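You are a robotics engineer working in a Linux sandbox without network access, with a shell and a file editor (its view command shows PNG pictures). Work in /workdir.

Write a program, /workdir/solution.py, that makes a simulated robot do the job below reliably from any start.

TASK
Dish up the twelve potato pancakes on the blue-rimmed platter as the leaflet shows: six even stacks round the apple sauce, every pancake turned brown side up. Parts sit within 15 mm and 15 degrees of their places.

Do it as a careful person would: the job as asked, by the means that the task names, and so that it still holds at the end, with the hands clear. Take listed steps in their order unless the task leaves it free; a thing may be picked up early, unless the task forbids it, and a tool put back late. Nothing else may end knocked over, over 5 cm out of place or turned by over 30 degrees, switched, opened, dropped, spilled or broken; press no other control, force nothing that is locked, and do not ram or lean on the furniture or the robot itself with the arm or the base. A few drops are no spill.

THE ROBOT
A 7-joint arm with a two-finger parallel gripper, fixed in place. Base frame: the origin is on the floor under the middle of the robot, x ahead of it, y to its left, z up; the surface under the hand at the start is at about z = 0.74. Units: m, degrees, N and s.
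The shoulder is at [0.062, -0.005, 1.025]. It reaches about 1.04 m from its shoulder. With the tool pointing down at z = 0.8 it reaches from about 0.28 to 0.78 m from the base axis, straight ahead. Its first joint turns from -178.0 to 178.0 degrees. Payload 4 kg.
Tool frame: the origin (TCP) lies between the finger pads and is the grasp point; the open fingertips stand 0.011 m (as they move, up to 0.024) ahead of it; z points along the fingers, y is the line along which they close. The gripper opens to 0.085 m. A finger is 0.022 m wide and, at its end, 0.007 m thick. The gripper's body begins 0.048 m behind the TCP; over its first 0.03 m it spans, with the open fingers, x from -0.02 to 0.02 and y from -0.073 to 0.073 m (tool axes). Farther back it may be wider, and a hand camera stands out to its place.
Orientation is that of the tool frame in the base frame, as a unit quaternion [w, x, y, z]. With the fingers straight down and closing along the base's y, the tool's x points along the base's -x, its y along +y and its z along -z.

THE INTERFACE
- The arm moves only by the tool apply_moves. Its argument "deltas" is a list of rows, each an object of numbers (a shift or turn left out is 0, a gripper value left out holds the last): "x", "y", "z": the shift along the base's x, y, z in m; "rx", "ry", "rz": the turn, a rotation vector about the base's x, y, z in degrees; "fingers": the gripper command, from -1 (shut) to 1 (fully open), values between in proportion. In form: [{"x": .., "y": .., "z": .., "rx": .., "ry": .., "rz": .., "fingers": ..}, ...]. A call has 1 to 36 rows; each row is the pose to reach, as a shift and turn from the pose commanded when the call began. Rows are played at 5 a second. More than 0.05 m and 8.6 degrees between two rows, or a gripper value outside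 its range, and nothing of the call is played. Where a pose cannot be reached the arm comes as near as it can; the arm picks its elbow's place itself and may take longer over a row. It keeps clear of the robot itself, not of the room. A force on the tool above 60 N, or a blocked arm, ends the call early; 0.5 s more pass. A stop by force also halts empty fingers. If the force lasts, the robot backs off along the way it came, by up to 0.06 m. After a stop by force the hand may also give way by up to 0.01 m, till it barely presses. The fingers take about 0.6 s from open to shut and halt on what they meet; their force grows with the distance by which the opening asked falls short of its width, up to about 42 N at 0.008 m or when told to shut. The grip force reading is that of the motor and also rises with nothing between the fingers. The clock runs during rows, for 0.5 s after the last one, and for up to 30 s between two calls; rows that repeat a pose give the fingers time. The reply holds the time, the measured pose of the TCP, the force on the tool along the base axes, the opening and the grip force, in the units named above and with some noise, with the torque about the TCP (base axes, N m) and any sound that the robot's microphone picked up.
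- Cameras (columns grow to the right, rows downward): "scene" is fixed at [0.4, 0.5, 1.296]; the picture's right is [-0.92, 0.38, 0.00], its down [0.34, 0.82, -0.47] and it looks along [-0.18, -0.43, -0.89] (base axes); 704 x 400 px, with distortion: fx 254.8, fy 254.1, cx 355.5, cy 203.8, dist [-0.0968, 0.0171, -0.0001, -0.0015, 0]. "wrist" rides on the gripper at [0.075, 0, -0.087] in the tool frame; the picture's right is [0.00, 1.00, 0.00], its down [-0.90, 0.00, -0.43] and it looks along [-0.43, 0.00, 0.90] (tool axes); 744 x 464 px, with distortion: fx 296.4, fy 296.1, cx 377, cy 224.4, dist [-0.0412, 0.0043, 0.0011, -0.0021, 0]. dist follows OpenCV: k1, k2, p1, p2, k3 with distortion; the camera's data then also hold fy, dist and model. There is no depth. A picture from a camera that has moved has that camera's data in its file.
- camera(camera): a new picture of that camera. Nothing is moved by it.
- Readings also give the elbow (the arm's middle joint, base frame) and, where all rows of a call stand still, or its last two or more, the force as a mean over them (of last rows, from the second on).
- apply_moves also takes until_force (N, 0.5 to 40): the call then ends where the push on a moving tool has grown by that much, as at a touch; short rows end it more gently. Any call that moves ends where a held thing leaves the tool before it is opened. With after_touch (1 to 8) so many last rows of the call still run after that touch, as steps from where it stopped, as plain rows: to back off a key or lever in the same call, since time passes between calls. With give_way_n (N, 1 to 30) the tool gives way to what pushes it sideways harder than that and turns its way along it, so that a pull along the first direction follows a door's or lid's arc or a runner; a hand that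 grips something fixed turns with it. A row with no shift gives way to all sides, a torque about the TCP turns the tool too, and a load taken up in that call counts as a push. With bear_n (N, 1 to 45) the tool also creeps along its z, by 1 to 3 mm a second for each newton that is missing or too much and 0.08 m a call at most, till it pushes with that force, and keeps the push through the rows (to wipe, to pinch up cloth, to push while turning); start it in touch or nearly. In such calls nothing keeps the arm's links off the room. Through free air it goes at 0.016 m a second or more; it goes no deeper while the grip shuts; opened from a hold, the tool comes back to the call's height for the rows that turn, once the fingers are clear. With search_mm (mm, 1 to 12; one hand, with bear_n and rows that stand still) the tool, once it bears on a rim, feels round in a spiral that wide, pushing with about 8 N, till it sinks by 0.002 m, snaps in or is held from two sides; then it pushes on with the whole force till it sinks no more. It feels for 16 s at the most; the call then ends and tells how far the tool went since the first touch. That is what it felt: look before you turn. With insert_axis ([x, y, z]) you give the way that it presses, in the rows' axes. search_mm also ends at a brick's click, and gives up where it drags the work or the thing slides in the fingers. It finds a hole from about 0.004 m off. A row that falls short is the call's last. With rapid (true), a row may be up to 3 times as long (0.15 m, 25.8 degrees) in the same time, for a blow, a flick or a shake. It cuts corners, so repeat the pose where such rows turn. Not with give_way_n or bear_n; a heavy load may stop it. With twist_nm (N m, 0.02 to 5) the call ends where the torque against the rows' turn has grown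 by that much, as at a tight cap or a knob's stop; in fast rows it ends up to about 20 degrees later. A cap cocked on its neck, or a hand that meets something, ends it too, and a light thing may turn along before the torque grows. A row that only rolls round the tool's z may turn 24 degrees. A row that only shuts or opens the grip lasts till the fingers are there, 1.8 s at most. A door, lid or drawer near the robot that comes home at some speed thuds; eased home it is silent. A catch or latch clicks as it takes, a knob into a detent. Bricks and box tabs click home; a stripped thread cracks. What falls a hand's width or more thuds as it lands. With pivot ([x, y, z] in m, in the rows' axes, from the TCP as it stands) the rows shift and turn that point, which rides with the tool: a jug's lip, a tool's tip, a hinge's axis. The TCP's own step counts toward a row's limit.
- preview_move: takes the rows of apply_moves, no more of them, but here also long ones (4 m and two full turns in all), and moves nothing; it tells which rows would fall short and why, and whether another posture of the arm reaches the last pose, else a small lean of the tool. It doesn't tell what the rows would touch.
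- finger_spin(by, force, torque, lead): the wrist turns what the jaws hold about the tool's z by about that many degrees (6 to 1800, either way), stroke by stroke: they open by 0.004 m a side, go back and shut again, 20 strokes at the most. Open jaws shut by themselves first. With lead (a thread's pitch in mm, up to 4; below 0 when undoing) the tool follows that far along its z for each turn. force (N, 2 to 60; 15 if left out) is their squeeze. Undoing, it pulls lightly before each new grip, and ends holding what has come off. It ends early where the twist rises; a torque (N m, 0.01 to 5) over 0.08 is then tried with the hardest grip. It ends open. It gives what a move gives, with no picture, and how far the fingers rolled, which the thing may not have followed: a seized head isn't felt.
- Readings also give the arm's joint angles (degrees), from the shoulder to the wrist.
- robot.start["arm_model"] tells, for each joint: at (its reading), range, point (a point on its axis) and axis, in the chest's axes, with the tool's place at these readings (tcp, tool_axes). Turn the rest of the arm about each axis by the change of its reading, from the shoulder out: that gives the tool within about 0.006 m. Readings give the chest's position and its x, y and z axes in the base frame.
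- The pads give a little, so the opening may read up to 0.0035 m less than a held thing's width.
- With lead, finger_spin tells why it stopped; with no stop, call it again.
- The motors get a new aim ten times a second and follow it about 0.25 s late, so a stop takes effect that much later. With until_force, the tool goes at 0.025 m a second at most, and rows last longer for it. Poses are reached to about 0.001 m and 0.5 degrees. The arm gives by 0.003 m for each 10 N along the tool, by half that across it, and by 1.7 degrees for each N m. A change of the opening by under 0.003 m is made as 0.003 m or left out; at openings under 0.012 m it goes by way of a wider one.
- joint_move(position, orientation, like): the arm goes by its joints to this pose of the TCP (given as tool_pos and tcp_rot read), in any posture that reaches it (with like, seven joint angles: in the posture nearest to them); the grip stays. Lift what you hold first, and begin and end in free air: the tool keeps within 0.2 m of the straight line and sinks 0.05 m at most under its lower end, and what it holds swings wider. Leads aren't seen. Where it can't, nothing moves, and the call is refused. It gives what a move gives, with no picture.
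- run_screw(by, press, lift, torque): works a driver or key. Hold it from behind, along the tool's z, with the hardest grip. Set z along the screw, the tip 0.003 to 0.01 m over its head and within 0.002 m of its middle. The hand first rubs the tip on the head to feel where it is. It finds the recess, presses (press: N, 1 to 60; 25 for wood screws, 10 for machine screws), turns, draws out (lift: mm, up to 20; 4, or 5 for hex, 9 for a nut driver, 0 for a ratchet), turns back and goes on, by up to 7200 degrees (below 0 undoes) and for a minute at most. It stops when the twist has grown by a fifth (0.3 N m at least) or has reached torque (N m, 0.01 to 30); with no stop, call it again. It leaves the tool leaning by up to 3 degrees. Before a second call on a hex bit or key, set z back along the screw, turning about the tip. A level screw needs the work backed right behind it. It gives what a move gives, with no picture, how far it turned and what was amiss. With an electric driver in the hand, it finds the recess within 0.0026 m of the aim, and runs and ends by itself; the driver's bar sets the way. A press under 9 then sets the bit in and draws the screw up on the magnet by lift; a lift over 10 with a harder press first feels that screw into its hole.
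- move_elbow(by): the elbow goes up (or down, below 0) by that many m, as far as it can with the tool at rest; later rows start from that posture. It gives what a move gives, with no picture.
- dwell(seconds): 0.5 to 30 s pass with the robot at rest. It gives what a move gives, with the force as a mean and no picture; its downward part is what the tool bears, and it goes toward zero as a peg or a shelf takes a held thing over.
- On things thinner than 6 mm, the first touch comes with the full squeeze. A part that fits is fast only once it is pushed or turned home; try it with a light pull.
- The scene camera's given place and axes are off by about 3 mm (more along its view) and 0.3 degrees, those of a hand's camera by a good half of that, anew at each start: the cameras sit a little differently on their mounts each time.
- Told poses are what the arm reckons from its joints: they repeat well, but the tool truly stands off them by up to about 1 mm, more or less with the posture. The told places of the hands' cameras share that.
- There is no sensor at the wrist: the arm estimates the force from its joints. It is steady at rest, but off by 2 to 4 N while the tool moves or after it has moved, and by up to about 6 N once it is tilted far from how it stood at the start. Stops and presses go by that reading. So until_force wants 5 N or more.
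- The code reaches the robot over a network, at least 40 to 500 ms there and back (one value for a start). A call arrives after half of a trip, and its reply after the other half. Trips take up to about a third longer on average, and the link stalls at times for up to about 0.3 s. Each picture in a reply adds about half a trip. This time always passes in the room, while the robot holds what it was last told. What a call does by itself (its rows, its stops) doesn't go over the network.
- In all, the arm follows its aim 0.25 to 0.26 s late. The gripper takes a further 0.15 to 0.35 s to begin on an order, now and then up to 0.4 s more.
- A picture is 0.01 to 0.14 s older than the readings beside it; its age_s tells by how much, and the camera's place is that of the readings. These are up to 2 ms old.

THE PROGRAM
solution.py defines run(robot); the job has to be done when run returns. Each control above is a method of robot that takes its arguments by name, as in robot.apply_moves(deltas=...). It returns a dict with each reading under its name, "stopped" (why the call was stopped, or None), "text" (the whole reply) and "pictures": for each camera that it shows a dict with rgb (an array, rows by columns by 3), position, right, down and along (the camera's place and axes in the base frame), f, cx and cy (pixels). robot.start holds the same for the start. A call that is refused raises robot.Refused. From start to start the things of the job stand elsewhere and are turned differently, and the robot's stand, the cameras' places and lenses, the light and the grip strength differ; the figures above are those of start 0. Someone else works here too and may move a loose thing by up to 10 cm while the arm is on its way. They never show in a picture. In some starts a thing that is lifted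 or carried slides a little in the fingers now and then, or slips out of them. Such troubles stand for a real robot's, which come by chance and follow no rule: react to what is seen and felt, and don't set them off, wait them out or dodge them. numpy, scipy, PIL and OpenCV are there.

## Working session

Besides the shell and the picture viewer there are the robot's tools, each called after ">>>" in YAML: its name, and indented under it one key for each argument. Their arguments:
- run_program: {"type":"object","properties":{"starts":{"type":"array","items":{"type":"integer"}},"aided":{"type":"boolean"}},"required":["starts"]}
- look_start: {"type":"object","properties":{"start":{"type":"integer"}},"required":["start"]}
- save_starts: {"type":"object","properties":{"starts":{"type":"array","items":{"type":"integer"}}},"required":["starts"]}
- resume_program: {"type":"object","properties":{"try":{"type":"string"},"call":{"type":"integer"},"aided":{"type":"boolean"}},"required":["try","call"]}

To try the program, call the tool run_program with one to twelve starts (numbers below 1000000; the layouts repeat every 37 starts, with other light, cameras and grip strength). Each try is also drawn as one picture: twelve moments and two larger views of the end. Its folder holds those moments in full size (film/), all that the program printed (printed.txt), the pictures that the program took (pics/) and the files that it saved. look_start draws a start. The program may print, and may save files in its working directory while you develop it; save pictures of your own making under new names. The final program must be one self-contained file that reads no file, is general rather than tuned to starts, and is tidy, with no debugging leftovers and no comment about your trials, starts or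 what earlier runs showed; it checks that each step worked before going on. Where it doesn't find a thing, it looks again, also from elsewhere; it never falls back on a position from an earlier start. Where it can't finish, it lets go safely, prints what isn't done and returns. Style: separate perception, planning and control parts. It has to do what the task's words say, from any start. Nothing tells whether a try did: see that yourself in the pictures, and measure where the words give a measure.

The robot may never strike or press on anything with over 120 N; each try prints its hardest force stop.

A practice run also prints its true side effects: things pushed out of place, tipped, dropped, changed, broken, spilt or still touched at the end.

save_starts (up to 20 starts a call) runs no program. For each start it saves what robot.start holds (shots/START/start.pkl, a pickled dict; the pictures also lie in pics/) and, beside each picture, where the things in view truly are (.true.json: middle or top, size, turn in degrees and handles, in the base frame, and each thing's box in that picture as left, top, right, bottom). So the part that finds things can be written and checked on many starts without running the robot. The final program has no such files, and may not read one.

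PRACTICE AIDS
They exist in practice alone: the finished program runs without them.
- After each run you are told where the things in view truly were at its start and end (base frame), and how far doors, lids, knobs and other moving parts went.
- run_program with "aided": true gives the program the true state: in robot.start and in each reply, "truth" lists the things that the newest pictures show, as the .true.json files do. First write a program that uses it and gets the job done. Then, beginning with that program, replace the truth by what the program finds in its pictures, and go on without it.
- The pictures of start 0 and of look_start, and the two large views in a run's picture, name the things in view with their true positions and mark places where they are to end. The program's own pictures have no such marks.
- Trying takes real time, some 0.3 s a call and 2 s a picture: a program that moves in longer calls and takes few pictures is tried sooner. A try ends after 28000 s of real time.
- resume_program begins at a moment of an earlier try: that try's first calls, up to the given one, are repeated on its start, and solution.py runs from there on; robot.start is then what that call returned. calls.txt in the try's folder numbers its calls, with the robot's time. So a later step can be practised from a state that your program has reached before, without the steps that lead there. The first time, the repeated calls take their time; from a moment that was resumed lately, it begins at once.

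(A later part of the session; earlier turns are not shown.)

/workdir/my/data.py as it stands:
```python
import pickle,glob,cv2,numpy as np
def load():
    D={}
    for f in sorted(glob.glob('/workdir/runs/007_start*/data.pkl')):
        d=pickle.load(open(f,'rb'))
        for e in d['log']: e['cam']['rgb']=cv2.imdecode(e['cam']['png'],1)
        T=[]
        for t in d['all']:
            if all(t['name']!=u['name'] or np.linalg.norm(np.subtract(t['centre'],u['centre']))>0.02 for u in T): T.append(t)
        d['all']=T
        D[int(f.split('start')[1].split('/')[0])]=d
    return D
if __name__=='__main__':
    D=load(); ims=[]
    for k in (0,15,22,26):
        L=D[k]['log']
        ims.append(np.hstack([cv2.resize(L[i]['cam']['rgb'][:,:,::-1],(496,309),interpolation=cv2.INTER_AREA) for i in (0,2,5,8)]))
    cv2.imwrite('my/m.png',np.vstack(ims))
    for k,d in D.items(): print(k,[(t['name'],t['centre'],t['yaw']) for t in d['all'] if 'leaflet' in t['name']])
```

View /workdir/my/m.png

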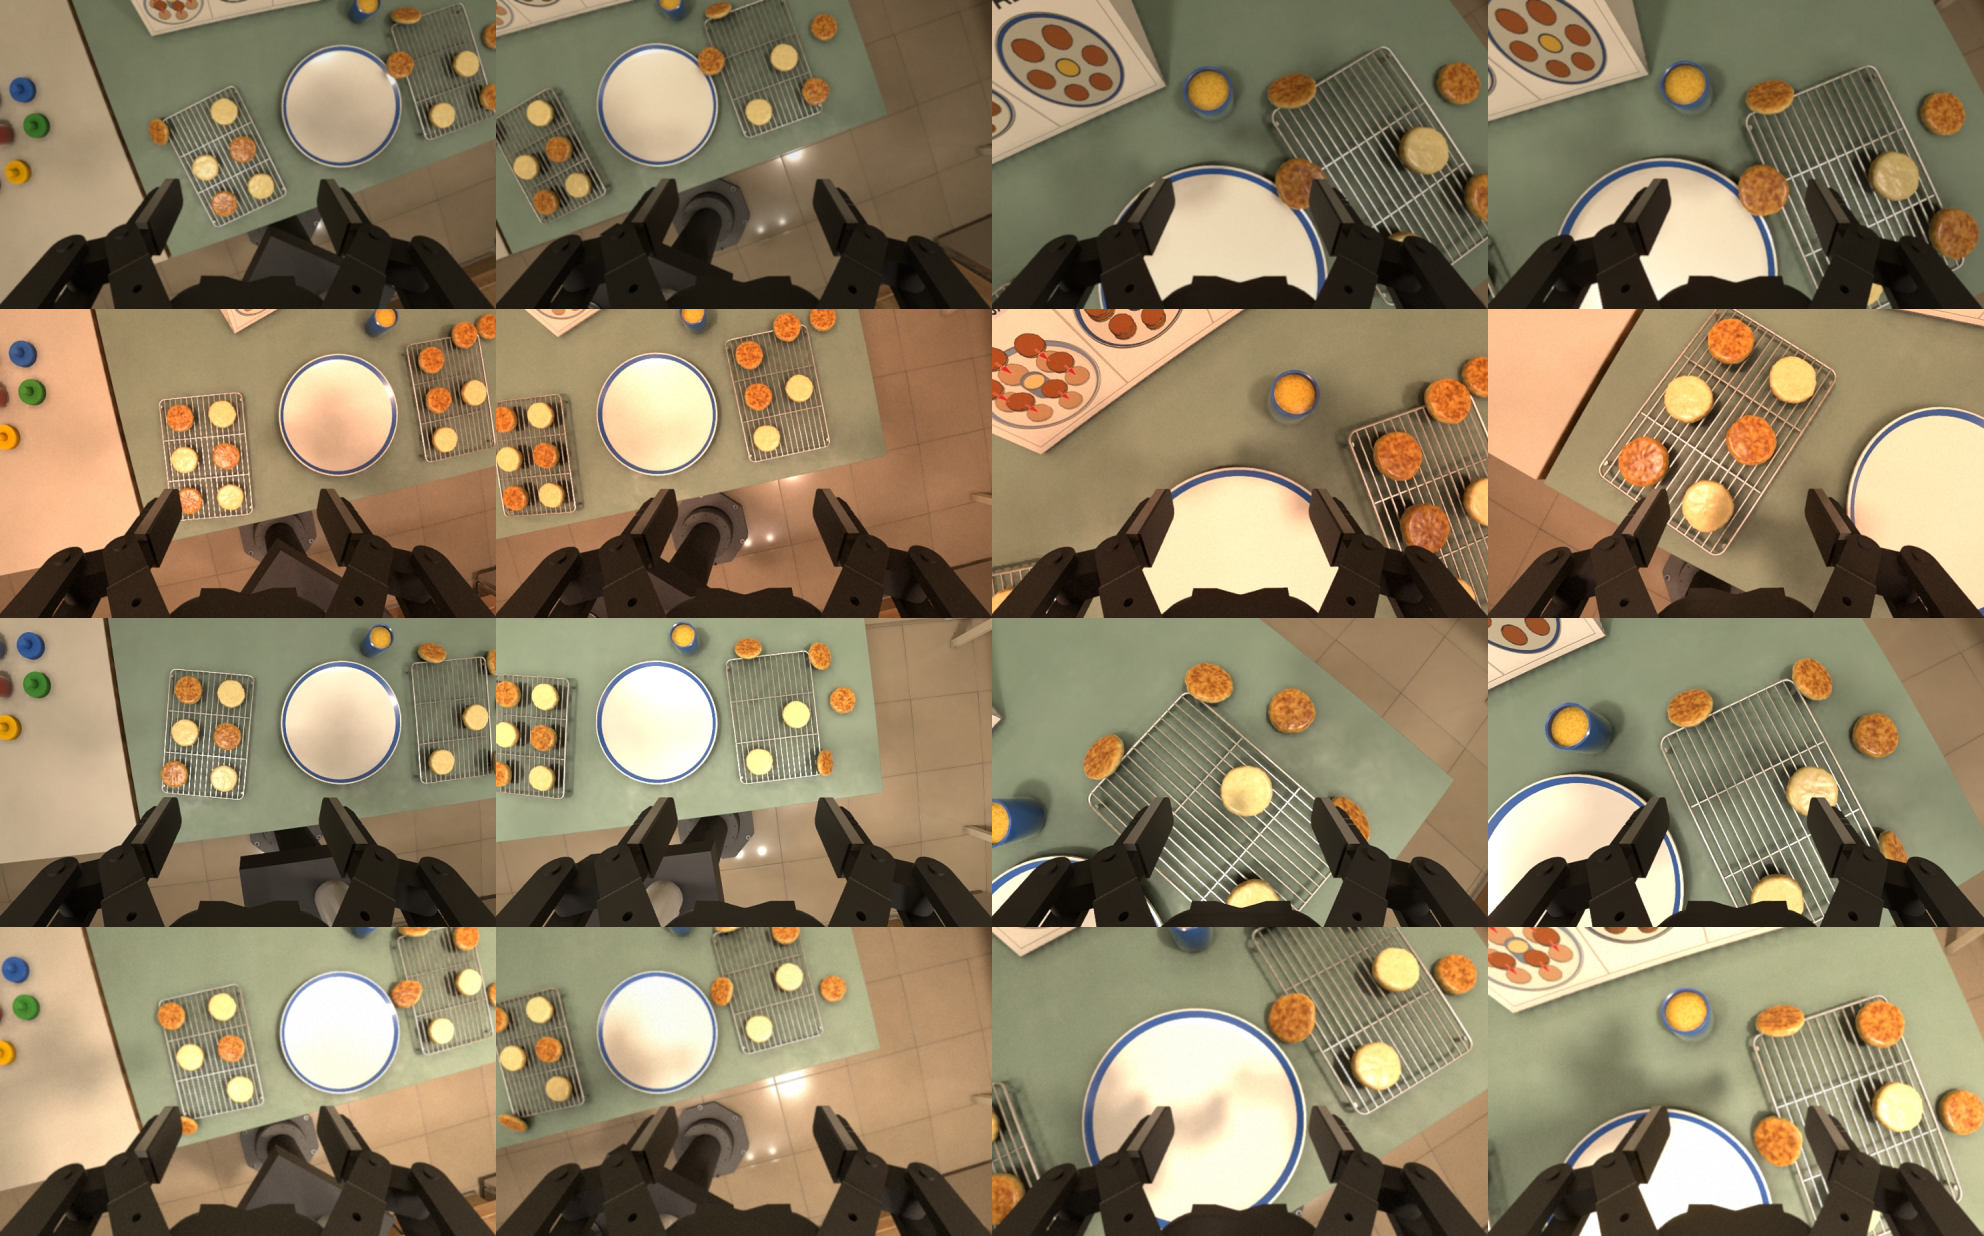

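```bash
mkdir -p /workdir/my/src; cd /workdir/my/src; cat > 0_head.py <<'E'
"""Dish up twelve potato pancakes in six stacks round the apple sauce, brown side up.

The order is the leaflet's: the cup goes to the middle of the platter, then come a
ring of six pancakes and a second ring on top.  A pancake that lies pale side up is
taken with the hand leaning one way, stood on a rack with the hand leaning the other
way, and left to tip over; then it is served like the others.

Parts: shared geometry, perception, planning, control, and the job itself.
Lengths are in m, angles in degrees, places in the base frame.
"""
from dataclasses import dataclass, field, replace

import cv2
import numpy as np
from scipy.optimize import least_squares
from scipy.spatial.transform import Rotation

# ============================================================================
# Shared geometry
# ============================================================================

UP = np.array([0.0, 0.0, 1.0])

TABLE = 0.74
RACK_TOP = TABLE + 0.018
RACK_HALF = np.array([0.137, 0.092])
PLATTER_FLOOR = TABLE + 0.006
PLATTER_RIM = TABLE + 0.016
PLATTER_RADIUS = 0.135
PLATTER_FLAT_RADIUS = 0.112
BLUE_BAND_RADIUS, BLUE_BAND_Z = 0.1265, TABLE + 0.0135
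CAKE_RADIUS, CAKE_THICKNESS = 0.029, 0.012
CUP_RADIUS, CUP_HEIGHT = 0.027, 0.040
LEAFLET_HALF_WIDTH, LEAFLET_DEPTH, LEAFLET_HEIGHT, LEAFLET_LEAN = 0.21, 0.20, 0.27, 26.0

STACKS, LAYERS = 6, 2
RING_RADIUS = 0.081

FULL_OPENING = 0.085
PAD_HALF_WIDTH = 0.011
CAMERA_IN_TOOL = np.array([0.075, 0.0, -0.087])
CAMERA_PITCH = 25.5


def unit(vector):
    return vector / np.linalg.norm(vector, axis=-1, keepdims=True)


def bearing(degrees):
    """Level unit vector(s) that point to the given compass angle(s)."""
    angle = np.radians(degrees)
    return np.stack([np.cos(angle), np.sin(angle), np.zeros_like(angle)], axis=-1)


def heading_of(vector):
    return np.degrees(np.arctan2(vector[..., 1], vector[..., 0]))


def angle_between(a, b):
    return np.degrees(np.arccos(np.clip(np.sum(a * b, axis=-1), -1.0, 1.0)))


def level_distance(a, b):
    return np.linalg.norm(np.asarray(a)[..., :2] - np.asarray(b)[..., :2], axis=-1)


def at_height(point, z):
    return np.array([point[0], point[1], z])


def plane_axes(normal):
    """Two unit vectors that span the plane across `normal`; the first is level."""
    first = np.cross(UP, normal)
    first = unit(first) if np.linalg.norm(first) > 1e-6 else np.array([1.0, 0.0, 0.0])
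    return first, np.cross(normal, first)


@dataclass
class Pose:
    """Place and axes (as columns) of the tool; either one pose or a batch of them."""
    place: np.ndarray
    axes: np.ndarray

    def __getitem__(self, index):
        return Pose(self.place[index], self.axes[index])

    def shifted(self, by):
        return Pose(self.place + by, self.axes)

    def to_base(self, points):
        return points @ np.swapaxes(self.axes, -1, -2) + self.place[..., None, :]

    def to_tool(self, point):
        return (point - self.place) @ self.axes


@dataclass(eq=False)
class Pancake:
    """A pancake, or a stack of `layers`: middle and upward normal of the top one."""
    centre: np.ndarray
    normal: np.ndarray
    brown_up: bool = True
    layers: int = 1
    misfit: float = 0.0

    @property
    def tilt(self):
        return angle_between(self.normal, UP)


@dataclass(eq=False)
class Placed:
    """Where a rack's middle or the middle of the leaflet's front edge is, and its heading."""
    centre: np.ndarray
    heading: float

    def local(self, points):
        offset = np.asarray(points)[..., :2] - self.centre[:2]
        return np.stack([offset @ bearing(self.heading + turn)[:2] for turn in (0, 90)], axis=-1)


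@dataclass
class Scene:
    """What the robot believes to be on the table."""
    platter: np.ndarray = None
    cup: np.ndarray = None
    leaflet: Placed = None
    racks: list = field(default_factory=list)
    pancakes: list = field(default_factory=list)

    def on_platter(self, point):
        return level_distance(point, self.platter) < PLATTER_FLAT_RADIUS


def fingertip(opening):
    """How far the fingertips stand ahead of the TCP; they advance as they close."""
    link = 0.0571
    return np.sqrt(link ** 2 - (opening / 2 - 0.005) ** 2) - 0.032


def prism(outline, x_from, x_to):
    return np.array([(x, y, z) for y, z in outline for x in (x_from, x_to)])


def block(x_from, x_to, half_y, z_from, z_to):
    return prism([(y, z) for y in (-half_y, half_y) for z in (z_from, z_to)], x_from, x_to)


def finger_parts(opening):
    """Corners of the two fingers, in the tool frame."""
    y, z = opening / 2, fingertip(opening)
    outline = [(y, z), (y + 0.007, z), (y + 0.014, z - 0.009), (y + 0.014, z - 0.038), (y, z - 0.038)]
    finger = prism(outline, -PAD_HALF_WIDTH, PAD_HALF_WIDTH)
    return [finger, finger * [1, -1, 1]]


def knuckle_parts(opening):
    """Corners of the links behind the fingers and of the palm, in the tool frame."""
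    y, z = opening / 2, fingertip(opening)
    outline = [(y + 0.002, z - 0.036), (y + 0.018, z - 0.036), (y + 0.031, z - 0.043),
               (0.07, -0.09), (0.0, -0.09), (0.0, -0.07)]
    links = prism(outline, -0.02, 0.02)
    return [links, links * [1, -1, 1], block(-0.02, 0.02, 0.022, -0.09, -0.048)]


def wrist_parts():
    """Corners of the rest of the hand: connector, camera, its housing and the wrist tube."""
    camera = np.array([(x, y, z) for y in (-0.016, 0.016)
                       for x, z in ((0.089, -0.081), (0.097, -0.102), (0.04, -0.125), (0.06, -0.092))])
    tube = np.vstack([radius * bearing(np.arange(0, 360, 45)) + z * UP
                      for radius, z in ((0.04, -0.10), (0.05, -0.35))])
    return [block(-0.056, -0.03, 0.016, -0.12, -0.08), camera, block(0.03, 0.082, 0.05, -0.165, -0.14), tube]

E
cat > 1_perception.py <<'E'

# ============================================================================
# Perception
# ============================================================================

FOOD_WARMTH = 0.26      # colour measures, all relative to the green of the table
BLUE_WARMTH = -0.35
BROWN_REDNESS = 0.33


class View:
    """One picture, its camera model and the colour measures taken from it."""

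    def __init__(self, picture, tool=None, opening=FULL_OPENING):
        self.origin = np.array(picture["position"], float)
        self.axes = np.array([picture[name] for name in ("right", "down", "along")], float)
        self.focal = np.array([picture["f"], picture.get("fy", picture["f"])])
        self.principal = np.array([picture["cx"], picture["cy"]])
        self.distortion = np.array(picture.get("dist", np.zeros(5)), float)
        rgb = cv2.GaussianBlur(np.asarray(picture["rgb"], np.float32), (0, 0), 0.8)
        self.clear = np.ones(rgb.shape[:2], np.float32)
        if tool is not None:
            self._mask_hand(tool, opening)
        red, green, blue = cv2.split(np.log(rgb + 6))
        redness, yellowness = red - green, green - blue
        table = self._table_colour(redness, yellowness, rgb[..., 1])
        self.redness = redness - table[0]
        self.warmth = self.redness + yellowness - table[1]
        self.food = (self.warmth > FOOD_WARMTH).astype(np.float32)
        self.blue = (self.warmth < BLUE_WARMTH).astype(np.float32)
        off_green = cv2.GaussianBlur(np.hypot(self.redness, yellowness - table[1]), (0, 0), 1.0)
        self.green = (off_green < 0.11).astype(np.float32)
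        ridges = cv2.morphologyEx(red, cv2.MORPH_TOPHAT, np.ones((7, 7), np.uint8))
        self.wire = np.clip(ridges / 0.15, 0, 1) * (1 - np.maximum(self.food, self.blue))

    def _mask_hand(self, tool, opening):
        for corners in finger_parts(opening) + knuckle_parts(opening):
            local = (tool.to_base(corners) - self.origin) @ self.axes.T
            pixels = local[:, :2] / local[:, 2:] * self.focal + self.principal
            cv2.fillConvexPoly(self.clear, cv2.convexHull(pixels.astype(np.int32)), 0)
        self.clear = cv2.erode(self.clear, np.ones((13, 13), np.uint8))

    def _table_colour(self, redness, yellowness, brightness):
        """The commonest greenish colour; it serves as the picture's white balance."""
        greenish = ((yellowness - redness > 0.1) & (yellowness > 0.03) & (yellowness < 0.4)
                    & (redness < 0.17) & (brightness > 40) & (brightness < 215) & (self.clear > 0))
        if greenish.sum() < 500:
            return 0.0, 0.22
        return np.median(redness[greenish]), np.median(yellowness[greenish])

    def project(self, points):
        """Pixels of base-frame points; points outside the lens's field land far off the picture."""
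        local = (points - self.origin) @ self.axes.T
        depth = np.maximum(local[..., 2], 1e-4)
        x, y = local[..., 0] / depth, local[..., 1] / depth
        k1, k2, p1, p2, k3 = self.distortion
        r2 = np.minimum(x * x + y * y, 10.0)
        radial = 1 + r2 * (k1 + r2 * (k2 + r2 * k3))
        bent = np.stack([x * radial + 2 * p1 * x * y + p2 * (r2 + 2 * x * x),
                         y * radial + 2 * p2 * x * y + p1 * (r2 + 2 * y * y)], axis=-1)
        return np.where((r2 < 4.0)[..., None], bent * self.focal + self.principal, -1e3)

    def sample(self, points, *measures):
        """Whether each point is in clear view, then the named measures there."""
        pixels = np.atleast_2d(self.project(points).T).T.astype(np.float32)
        pixels = pixels.reshape(-1, *pixels.shape[-2:]) if pixels.ndim < 3 else pixels
        values = [cv2.remap(getattr(self, name), pixels, None, cv2.INTER_LINEAR).reshape(points.shape[:-1])
                  for name in ("clear", *measures)]
        return [values[0] > 0.99, *values[1:]]

    def shows(self, centre, radius=0.035):
        """The share of a level ring round `centre` that is in clear view."""
        return self.sample(centre + radius * bearing(np.arange(0, 360, 20)))[0].mean()


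class Grid:
    """A square map of the table, seen from above."""

    def __init__(self, centre, reach, cell):
        self.cell = cell
        self.corner = np.asarray(centre[:2]) - reach
        self.size = int(round(2 * reach / cell)) + 1
        self.xy = self.corner + cell * np.moveaxis(np.indices((self.size, self.size)), 0, -1)

    def points(self, z):
        return np.dstack([self.xy, np.full(self.xy.shape[:2], z)])

    def index(self, points):
        cells = np.clip(np.rint((points[..., :2] - self.corner) / self.cell), 0, self.size - 1).astype(int)
        return cells[..., 0], cells[..., 1]

    def paint(self, views, measure, z):
        """A measure's mean over the views on the plane at height z, and where it is known."""
        total, count = np.zeros((2, self.size, self.size), np.float32)
        points = self.points(z)
        for view in views:
            clear, values = view.sample(points, measure)
            total += clear * values
            count += clear
        return total / np.maximum(count, 1), count > 0

    def match(self, image, *zones):
        """For each cell, the weighted means of `image` over (weight, mask) zones centred there."""
        kernel = sum(weight * mask / mask.sum() for weight, mask in zones)
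        return cv2.filter2D(image.astype(np.float32), -1, kernel.astype(np.float32),
                            borderType=cv2.BORDER_CONSTANT)

    def offsets(self, reach):
        cells = int(reach / self.cell)
        return self.cell * (np.moveaxis(np.indices((2 * cells + 1,) * 2), 0, -1) - cells)

    def peak(self, score):
        index = np.unravel_index(np.argmax(score), score.shape)
        return self.xy[index], float(score[index])


def find_platter(views, near, reach):
    """The middle of the platter's floor, from its blue band; None if too little of that shows."""
    grid = Grid(near, reach + PLATTER_RADIUS, 0.002)
    blue, _ = grid.paint(views, "blue", BLUE_BAND_Z)
    off_band = np.abs(np.linalg.norm(grid.offsets(0.15), axis=-1) - BLUE_BAND_RADIUS)
    centre, score = grid.peak(grid.match(blue, (1, off_band < 0.005), (-1, (off_band > 0.012) & (off_band < 0.02))))
    if score < 0.2:
        return None
    band = grid.xy[(blue > 0.4) & (np.abs(level_distance(grid.xy, centre) - BLUE_BAND_RADIUS) < 0.01)]
    if np.linalg.norm(unit(band - centre).mean(axis=0)) > 0.85:
        return None
    fit = least_squares(lambda c: 1000 * (level_distance(band, c) - BLUE_BAND_RADIUS), centre, x_scale=0.001)
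    return at_height(fit.x, PLATTER_FLOOR)


def best_placement(grid, image, zones_of, reach, headings, allowed):
    """Where and how turned a pattern of zones fits `image` best, and how well."""
    offsets = grid.offsets(reach)

    def best_at(heading):
        local = Placed(np.zeros(2), heading).local(offsets)
        centre, score = grid.peak(np.where(allowed, grid.match(image, *zones_of(local)), -np.inf))
        return score, Placed(at_height(centre, TABLE), heading)

    _, coarse = max(map(best_at, headings), key=lambda result: result[0])
    return max(map(best_at, coarse.heading + np.arange(-2.0, 2.1, 1.0)), key=lambda result: result[0])


def find_rack(views, near, reach, avoid=()):
    """A rack within `reach` of `near`: a wire frame with wires inside it and none outside."""
    grid = Grid(near, reach + 0.19, 0.003)
    wire, known = grid.paint(views, "wire", RACK_TOP - 0.002)

    def zones(local):
        outside = np.max(np.abs(local) - RACK_HALF, axis=-1)
        return ((0.5, np.abs(outside + 0.002) < 0.003), (0.5, outside < -0.005),
                (-1, (outside > 0.004) & (outside < 0.016)))

    allowed = known & (level_distance(grid.xy, near) < reach)
    for other in avoid:
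        allowed &= level_distance(grid.xy, other) > 0.18
    if not allowed.any():
        return None
    score, rack = best_placement(grid, wire, zones, 0.19, np.arange(0, 180, 4.0), allowed)
    rack.score = score
    return rack if score > 0.12 else None


def find_leaflet(views, platter):
    """The leaflet's front edge: a straight border behind the platter, with table before and beside it."""
    grid = Grid(platter, 0.75, 0.005)
    green, known = grid.paint(views, "green", TABLE)

    def zones(local):
        behind, aside = local[..., 0], np.abs(local[..., 1]) - LEAFLET_HALF_WIDTH
        return ((0.4, (aside < 0) & (behind < -0.003) & (behind > -0.025)),
                (-0.4, (aside < 0) & (behind > 0.003) & (behind < 0.025)),
                (0.2, (aside > 0.012) & (aside < 0.04) & (np.abs(behind - 0.01) < 0.015)))

    outward = heading_of(platter)
    allowed = ((grid.xy - platter[:2]) @ bearing(outward)[:2] > 0.12) & (level_distance(grid.xy, platter) < 0.5)
    score, leaflet = best_placement(grid, known * (2 * green - 1), zones, 0.26,
                                    outward + np.arange(-60, 61, 4.0), allowed)
    leaflet.score = score
    return leaflet if score > 0.55 else None


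def find_blobs(views, near, reach):
    """Places where something of a pancake's or the sauce's colour and size may lie."""
    grid = Grid(near, reach + 0.06, 0.002)
    points = grid.points(RACK_TOP + 0.005)
    distance = np.linalg.norm(grid.offsets(0.05), axis=-1)
    blobs = []
    for view in views:
        clear, food = view.sample(points, "food")
        score = grid.match(food * clear, (1, distance < 0.02), (-1, (distance > 0.038) & (distance < 0.048)))
        score = cv2.GaussianBlur(score, (0, 0), 2.0)
        peaks = (score > 0.25) & (score >= cv2.dilate(score, np.ones((17, 17), np.uint8)))
        blobs += zip(score[peaks], points[peaks])
    blobs.sort(key=lambda blob: -blob[0])
    return [place for _, place in blobs if level_distance(place, near) < reach]


class Outline:
    """The edge of a round thing in several views, as sight lines that graze it."""

    SPOKES = np.arange(0, 360, 7.5)
    RADII = np.arange(0.0, 0.046, 0.0005)
    FAN = np.radians(np.arange(-80, 81, 8))

    def __init__(self, views, centre, belongs):
        origins, planes, ends, self.spokes_in_view = [], [], [], 0
        for view in views:
            across, along = plane_axes(unit(centre - view.origin))
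            spokes = bearing(self.SPOKES)[:, :2] @ np.array([across, along])
            clear, warmth = view.sample(centre + self.RADII[:, None] * spokes[:, None], "warmth")
            if clear[:, :30].mean() < 0.7:
                continue
            last = np.argmax(np.cumsum(clear * belongs(warmth, clear, self.RADII), axis=1), axis=1)
            beyond = np.minimum(last + 5, len(self.RADII) - 1)
            in_view = clear[np.arange(len(last)), beyond] & clear[np.arange(len(last)), last]
            found = in_view & (last > 4) & (last < len(self.RADII) - 4)
            self.spokes_in_view += in_view.sum()
            edge = centre + (self.RADII[last[found], None] + 0.00025) * spokes[found]
            sight = unit(edge - view.origin)
            sideways = unit(np.cross(sight, spokes[found]))
            outward = np.cross(sideways, sight)
            planes.append(np.cos(self.FAN)[:, None] * outward[:, None] + np.sin(self.FAN)[:, None] * sideways[:, None])
            ends.append(edge)
            origins.append(view.origin)
        self.origins = origins
        self.planes = np.concatenate(planes) if planes else np.zeros((0, len(self.FAN), 3))
        self.offsets = np.einsum("nkj,nj->nk", self.planes, np.concatenate(ends) if ends else np.zeros((0, 3)))

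    def __len__(self):
        return len(self.planes)

    def gaps(self, centre, normal, radius, height, rounding):
        """By how many mm each sight line passes outside a cylinder with rounded edges."""
        axial = np.abs(self.planes @ normal)
        extent = ((radius - rounding) * np.sqrt(np.maximum(1 - axial ** 2, 1e-9))
                  + (height / 2 - rounding) * axial + rounding)
        return 1000 * np.max(self.offsets - self.planes @ centre - extent, axis=1)

    def misfit(self, gaps):
        """0 where the whole visible edge lies on the model, 1 where none of it does."""
        return 1 - np.sum(1 / (1 + (gaps / 2.0) ** 2)) / max(self.spokes_in_view, 1)

    def fit(self, shape, start, scale):
        """Fit the parameters of `shape`, which turns them into a cylinder; give them and the misfit."""
        result = least_squares(lambda values: self.gaps(*shape(values)), start, x_scale=scale,
                               loss="cauchy", f_scale=2.0, xtol=1e-3, ftol=1e-3, max_nfev=25)
        return result.x, self.misfit(result.fun)


def food_membership(warmth, clear, radii):
    core = np.median(warmth[clear & (radii < 0.012)])
    return np.clip((warmth - np.clip(0.5 * core, 0.2, 0.42)) / 0.1, -1.5, 1)


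def cup_membership(warmth, _clear, radii):
    return np.where(warmth < BLUE_WARMTH, 1.0, np.where((radii < 0.024) & (warmth > 0), 0.2, -0.4))


def cake_shape(centre, normal, layers=1):
    """The cylinder that a pancake fills, or a stack with that pancake on top."""
    return (centre - (layers - 1) * CAKE_THICKNESS / 2 * normal, normal,
            CAKE_RADIUS - 0.0005, layers * CAKE_THICKNESS, 0.004)


def is_sauce(views, place):
    """Whether the food at `place` is ringed with blue."""
    ring = place + np.arange(0.016, 0.044, 0.001)[:, None] * bearing(np.arange(0, 360, 15))[:, None]
    for view in views:
        clear, blue = view.sample(ring, "blue")
        if np.mean(np.any(clear & (blue > 0.5), axis=1)) > 0.7:
            return True
    return False


def fit_cup(views, guess, free_height=True):
    """The middle of the upright cup near `guess`, or None."""
    centre, misfit = guess, 1.0
    for _ in range(3):
        outline = Outline(views, centre + 0.01 * UP, cup_membership)
        if len(outline) < 20:
            return None
        size = 3 if free_height and len(outline.origins) > 1 else 2
        values, misfit = outline.fit(lambda v: (np.r_[v, centre[size:]], UP, CUP_RADIUS, CUP_HEIGHT, 0.002),
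                                     centre[:size], 0.001)
        centre = np.r_[values, centre[size:]]
    return centre if misfit < 0.55 else None


def resting_heights(scene, place):
    """(top pancake's height, layers) for each way in which pancakes may lie flat at `place`."""
    if scene.on_platter(place):
        floors = [PLATTER_FLOOR]
    else:
        floors = [TABLE, RACK_TOP]
    return [(floor + (layers - 0.5) * CAKE_THICKNESS, layers) for floor in floors
            for layers in ((1, 2, 3) if floor == PLATTER_FLOOR else (1,))]


def fit_flat(outline, guess, z, layers):
    values, misfit = outline.fit(lambda v: cake_shape(at_height(v, z), UP, layers), guess[:2], 0.001)
    return Pancake(at_height(values, z), UP, layers=layers, misfit=misfit)


def fit_leaning(outline, guess, lean):
    def normal(values):
        return Rotation.from_rotvec([values[3], values[4], 0.0]).apply(UP)

    values, misfit = outline.fit(lambda v: cake_shape(v[:3], normal(v)), np.r_[guess, lean[:2]],
                                 [0.001, 0.001, 0.001, 0.04, 0.04])
    return Pancake(values[:3], normal(values) * np.sign(normal(values)[2]), misfit=misfit)


def face_redness(views, centre, normal):
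    """How red the face is that `normal` points out of, in the views that show it; else None."""
    face = (centre + normal * CAKE_THICKNESS / 2 + np.array([0.005, 0.011, 0.017])[:, None, None]
            * (bearing(np.arange(0, 360, 20))[:, :2] @ np.array(plane_axes(normal))))
    values = [redness[clear] for view in views if angle_between(unit(view.origin - centre), normal) < 75
              for clear, redness in [view.sample(face, "redness")]]
    values = np.concatenate(values) if values else []
    return np.percentile(values, 65) if len(values) > 15 else None


def fit_pancake(views, guess, scene):
    """The pancake or stack near `guess`, flat if that explains its outline; or None."""
    cake = None
    for _ in range(3):
        outline = Outline(views, guess, food_membership)
        if len(outline) < 20:
            return None
        cake = min((fit_flat(outline, guess, *rest) for rest in resting_heights(scene, guess)),
                   key=lambda fit: fit.misfit)
        if len(outline.origins) > 1 and cake.misfit > 0.15:
            leans = [0.6 * bearing(angle) for angle in (0.0, 90.0, 180.0, 270.0)]
            leaning = min((fit_leaning(outline, guess, lean) for lean in leans), key=lambda fit: fit.misfit)
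            if leaning.misfit < cake.misfit - 0.1:
                cake = leaning
        moved, guess = np.linalg.norm(cake.centre - guess), cake.centre
        if moved < 0.003:
            break
    if cake.misfit > 0.55 or not TABLE < cake.centre[2] < TABLE + 0.06:
        return None
    redness = face_redness(views, cake.centre, cake.normal)
    if redness is None:
        cake.normal = -cake.normal
        redness = face_redness(views, cake.centre, cake.normal)
    if redness is None:
        return None
    cake.brown_up = redness > BROWN_REDNESS
    cake.redness = redness; cake.views = len(outline.origins)
    return cake


def find_food(views, near, reach, scene):
    """The pancakes within `reach` of `near`, and the cup if it is there too."""
    pancakes, cup, tried = [], None, []
    for place in find_blobs(views, near, reach):
        if any(level_distance(place, other) < 0.012 for other in tried):
            continue
        if any(level_distance(place, cake.centre) < 0.025 for cake in pancakes):
            continue
        tried.append(place)
        if is_sauce(views, place):
            cup = fit_cup(views, place) if cup is None else cup
            continue
        cake = fit_pancake(views, place, scene)
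        if cake and all(np.linalg.norm(cake.centre - other.centre) > 0.02 for other in pancakes):
            pancakes.append(cake)
    return pancakes, cup

E
cd /workdir; cat > my/tp.py <<'E'
import sys,time; sys.path.insert(0,'/workdir/my')
from data import load
exec(open('my/src/0_head.py').read()+open('my/src/1_perception.py').read())
np.set_printoptions(precision=1,suppress=True,linewidth=200)
D=load()
def mk(e): return View(e['cam'],Pose(e['p'],e['R']),e['opening'])
def cmp(c,T):
    t=min(T,key=lambda t:np.linalg.norm(t['centre']-c.centre)); e=1000*(c.centre-t['centre'])
    tt=min(t['tilt'],180-t['tilt'])
    return t,e,tt
for k,d in D.items():
    t0=time.time()
    V=[mk(e) for e in d['log']]; T=[t for t in d['all'] if 'fried' in t['name']]
    tp=np.array([t['centre'] for t in d['all'] if t['name']=='round platter'][0])
    tc=np.array([t['centre'] for t in d['all'] if 'sauce cup' in t['name']][0])
    sc=Scene(); sc.platter=find_platter(V[:3],[0.45,0.1],0.5)
    s='%d platter %s'%(k,1000*(sc.platter-tp)[:2])
    for i in range(2):
        r=find_rack(V[:3],sc.platter,0.45,[sc.platter]+[r.centre for r in sc.racks])
        if r is None: s+=' NO RACK'; continue
        sc.racks.append(r); t=min([t for t in d['all'] if t['name']=='draining rack'],key=lambda t:level_distance(t['centre'],r.centre))
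        s+=' rack %s %.0f s%.2f'%(1000*(r.centre-t['centre'])[:2],(r.heading-t['yaw'])%180-90,r.score)
    l=find_leaflet(V,sc.platter); t=[t for t in d['all'] if 'platter leaflet' in t['name']][0]
    s+=' leaf '+('None' if l is None else '%s %.0f s%.2f'%(1000*l.local(np.array(t['centre'])),l.heading-t['yaw']-90,l.score))
    t1=time.time()
    P,cup=find_food(V[:3],sc.platter,0.55,sc)
    print(s,'cup',None if cup is None else 1000*(cup-tc),len(P),'t %.1f %.1f'%(t1-t0,time.time()-t1))
    for c in P:
        t,e,tt=cmp(c,T)
        if np.abs(e).max()>4 or abs(tt-c.tilt)>6 or c.brown_up!=(t['tilt']<90) or abs(c.redness-BROWN_REDNESS)<0.07: print('     S',e,'tilt %.0f/%.0f'%(c.tilt,t['tilt']),'mis %.2f red %.2f v%d'%(c.misfit,c.redness,c.views))
    for i in range(3,len(V),2):
        t=d['log'][i]['target']; g=np.array(t['centre'])
        P,cup=find_food(V[i:i+2],g,0.03,sc)
        if 'cup' in t['name']: print('     cup',None if cup is None else 1000*(cup-tc),len(P))
        elif not P: print('     MISSED',t)
        for c in P:
            t,e,tt=cmp(c,T); print('     C',e,'tilt %.0f/%.0f'%(c.tilt,t['tilt']),'mis %.2f red %.2f v%d'%(c.misfit,c.redness,c.views))
E
python3 my/tp.py
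```

```text
0 platter [ 1.1 -1.4] rack [ 3.1 -2.4] 0 s0.50 rack [ 0.1 -2.4] 1 s0.46 leaf [92.2 -8.3] -0 s0.95 cup None 14 t 1.9 2.3
     S [-0.5  1.2  2.8] tilt 9/180 mis 0.27 red 0.20 v3
     S [-1.8  1.   3.3] tilt 7/180 mis 0.27 red 0.21 v3
     S [ 1.7  0.6 -6.2] tilt 28/30 mis 0.11 red 0.51 v2
     S [151.1 186.2   9.8] tilt 115/180 mis 0.54 red 0.36 v2
     S [ -72.5 -101.1  -17.7] tilt 20/180 mis 0.54 red 0.20 v2
     C [ 0.5 -0.4  1. ] tilt 0/4 mis 0.11 red 0.55 v2
     C [ 1.7 -0.3 -2.3] tilt 38/36 mis 0.03 red 0.55 v2
     cup [ 1.4 -0.2  0.3] 0
     C [-3.1 -2.6  9. ] tilt 2/180 mis 0.10 red 0.21 v2
     C [ 0.9 -0.5 -1.9] tilt 29/30 mis 0.07 red 0.54 v2
12 platter [-0.2 -0.7] rack [-0.2 -0.7] 0 s0.43 rack [-0.2  1.3] 0 s0.44 leaf [94.9 -1.9] 2 s0.89 cup [ 0.9  0.3 -3.6] 12 t 1.7 2.4
     C [-2.1 -0.8  0. ] tilt 0/0 mis 0.09 red 0.50 v2
     cup [ 1.1 -0.8 -2. ] 0
     C [ 0.3 -1.5  0. ] tilt 0/180 mis 0.23 red 0.21 v2
14 platter [-0.4  3.1] rack [-0.4  3.1] 0 s0.48 rack [-1.4  2.1] 0 s0.46 leaf [92.8 -3.2] 1 s0.95 cup None 13 t 1.7 2.7
     S [1.1 0.4 3.3] tilt 13/180 mis 0.29 red 0.21 v3
     S [-0.9  4.8  0. ] tilt 0/180 mis 0.37 red 0.21 v3
     S [-1.   2.  -0.4] tilt 10/180 mis 0.30 red 0.22 v3
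     S [-1.   5.2  1. ] tilt 8/180 mis 0.27 red 0.20 v3
     S [-7.3  6.8 -8.5] tilt 22/24 mis 0.16 red 0.51 v2
     S [ -23.6 -293.4  -18. ] tilt 0/180 mis 0.52 red 0.21 v1
     C [ 0.9 -0.   0. ] tilt 0/0 mis 0.17 red 0.52 v2
     C [ 0.7  2.8 -1.1] tilt 37/38 mis 0.06 red 0.55 v2
     cup [0.  1.7 2.5] 0
     C [-1.6  1.2  0. ] tilt 0/180 mis 0.27 red 0.21 v2
     C [-2.   1.1 -0.9] tilt 26/24 mis 0.07 red 0.53 v2
15 platter [-3.4  1.7] rack [-3.4  0.7] 0 s0.46 rack [-3.4  3.7] -1 s0.42 leaf [93.9 -6.2] 1 s0.86 cup None 12 t 1.5 2.8
     S [-4.2  1.4  0. ] tilt 0/0 mis 0.31 red 0.53 v3
     S [-0.9  0.2  2.6] tilt 10/0 mis 0.26 red 0.47 v3
     S [-3.6  4.   0. ] tilt 0/180 mis 0.41 red 0.08 v3
     S [-2.6  4.9  0. ] tilt 0/180 mis 0.42 red 0.08 v3
     S [ 42.8 137.  -18. ] tilt 0/0 mis 0.44 red 0.30 v1
     S [-0.4 -1.2  3. ] tilt 15/180 mis 0.38 red 0.02 v3
     S [ -32.6 -187.5  -12.4] tilt 43/180 mis 0.54 red 0.21 v2
     C [-1.1  0.5  0. ] tilt 0/0 mis 0.12 red 0.54 v2
     cup [-1.3  2.5  0.9] 0
     C [-2.2  0.   0. ] tilt 0/180 mis 0.41 red 0.01 v2
19 platter [2.9 1.7] rack [1.9 0.7] 0 s0.44 rack [ 1.9 -0.3] 0 s0.43 leaf [92.9 -1.8] 0 s0.98 cup None 13 t 1.6 2.6
     S [4.3 1.7 0. ] tilt 0/0 mis 0.13 red 0.49 v1
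     S [-238.4  213.7  -11.6] tilt 67/180 mis 0.51 red 0.22 v2
     C [2.5 0.8 0. ] tilt 0/0 mis 0.07 red 0.54 v2
     C [2.8 1.8 0. ] tilt 0/180 mis 0.15 red 0.21 v2
     cup [ 2.9  1.2 -0.3] 0
     C [ 0.9  1.9 -2. ] tilt 39/38 mis 0.05 red 0.54 v2
22 platter [2.1 0.9] rack [ 1.1 -2.1] 0 s0.46 rack [2.1 3.9] 0 s0.41 leaf [90.1 -5.3] 1 s0.80 cup None 14 t 1.6 3.4
     S [0.  2.8 5.8] tilt 3/0 mis 0.05 red 0.53 v2
     S [ 1.  -1.5  4.4] tilt 10/180 mis 0.25 red 0.08 v3
     S [-0.9  2.2  5.5] tilt 24/23 mis 0.06 red 0.52 v2
     S [0.3 4.3 5.5] tilt 6/180 mis 0.28 red 0.19 v3
     S [1.5 3.3 4.5] tilt 8/180 mis 0.33 red 0.19 v3
     S [ 1.6 -1.6  4.2] tilt 11/180 mis 0.31 red 0.15 v3
     S [ 1.9 -2.6  3.8] tilt 9/180 mis 0.40 red 0.08 v3
     S [-193.8  -95.1    2. ] tilt 45/180 mis 0.53 red 0.20 v2
     S [-166.3  178.3    4.8] tilt 50/180 mis 0.37 red 0.19 v2
     C [0.7 0.1 1.1] tilt 41/41 mis 0.07 red 0.53 v2
     C [ 1.3 -0.2  0. ] tilt 0/0 mis 0.12 red 0.53 v2
     C [0.8 0.6 3.4] tilt 28/26 mis 0.04 red 0.55 v2
     cup [0.8 0.3 4.2] 0
     C [ 1.  -9.4 11.1] tilt 4/180 mis 0.16 red 0.18 v2
26 platter [0.5 1.9] rack [-1.5  1.9] 0 s0.46 rack [1.5 2.9] 0 s0.36 leaf None cup None 7 t 1.6 2.8
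     S [-1.3  6.1 -6.9] tilt 13/180 mis 0.37 red 0.09 v3
     S [-2.5  3.4 -6.5] tilt 38/37 mis 0.12 red 0.50 v2
     C [0.3 2.5 0. ] tilt 0/0 mis 0.12 red 0.47 v2
     C [-0.4  1.3  1.1] tilt 34/32 mis 0.12 red 0.53 v2
     cup [0.2 2.8 0.8] 0
     C [ 1.7 -3.7 10.5] tilt 17/180 mis 0.08 red 0.19 v2
     C [ 0.5 -0.9 -0.1] tilt 39/37 mis 0.06 red 0.53 v2
31 platter [-2.6  4.1] rack [-5.6  3.1] 0 s0.47 rack [-0.6  4.1] 1 s0.48 leaf [ 92.5 -31.2] -1 s0.79 cup None 12 t 1.6 3.1
     S [-1.6  4.7  0. ] tilt 0/0 mis 0.09 red 0.52 v2
     S [-2.   4.9  0. ] tilt 0/180 mis 0.38 red 0.21 v3
     S [-1.9  2.4  1.9] tilt 8/0 mis 0.18 red 0.47 v3
     S [-1.8  0.6  2.6] tilt 10/180 mis 0.28 red 0.21 v3
     S [-2.7  5.8  0. ] tilt 0/180 mis 0.36 red 0.22 v3
     S [-2.8  5.3  0. ] tilt 0/0 mis 0.16 red 0.54 v3
     S [-1.9  4.8  0. ] tilt 0/0 mis 0.19 red 0.55 v3
     S [-1.1  0.2  4.3] tilt 12/180 mis 0.32 red 0.21 v3
     S [-0.3  0.2  2.8] tilt 11/180 mis 0.32 red 0.20 v2
     C [-0.1  3.2  0. ] tilt 0/0 mis 0.06 red 0.52 v2
     C [-0.2  2.5  1. ] tilt 0/5 mis 0.11 red 0.54 v2
     cup [-0.8  3.4 -0.1] 0
     C [ 0.3 -1.8  6.5] tilt 19/180 mis 0.06 red 0.19 v2
32 platter [0.4 1.7] rack [2.4 0.7] 0 s0.46 rack [-1.6  3.7] 0 s0.43 leaf [90.  -8.7] -0 s0.98 cup [0.7 3.2 1.4] 12 t 1.7 1.7
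     S [0.2 0.8 1.5] tilt 7/180 mis 0.21 red 0.19 v3
     S [-0.4  3.1  2. ] tilt 8/180 mis 0.22 red 0.19 v3
     S [0.3 0.1 1.2] tilt 7/180 mis 0.21 red 0.18 v3
     C [0.2 0.1 0. ] tilt 0/0 mis 0.07 red 0.49 v2
     C [-0.5  1.   0.5] tilt 28/27 mis 0.06 red 0.54 v2
     cup [0.4 1.2 2.1] 0
     C [0.4 0.2 0.6] tilt 11/180 mis 0.18 red 0.22 v2
     C [-0.2  0.5 -0.1] tilt 32/34 mis 0.06 red 0.53 v2
5 platter [0.6 0.6] rack [ 1.6 -0.4] 0 s0.44 rack [-0.4  0.6] 1 s0.43 leaf [93.4 -5. ] -0 s0.99 cup None 13 t 1.7 2.4
     S [ 0.8 -1.6 -0.8] tilt 9/180 mis 0.25 red 0.19 v3
     S [1.3 4.5 1. ] tilt 8/180 mis 0.28 red 0.16 v3
     S [ 1.3 -3.2  0.9] tilt 9/180 mis 0.26 red 0.20 v3
     S [101.1  29.6  20.3] tilt 27/29 mis 0.32 red 0.34 v3
     C [ 2.  -0.4  0. ] tilt 0/0 mis 0.07 red 0.53 v2
     C [ 1.6 -0.6  0.2] tilt 29/29 mis 0.06 red 0.53 v2
     cup [ 3.7 -0.4 -0.7] 0
     C [-0.5 -2.8  5.7] tilt 5/180 mis 0.09 red 0.22 v2
     C [ 2.5  1.5 -1.9] tilt 30/31 mis 0.05 red 0.52 v2
```

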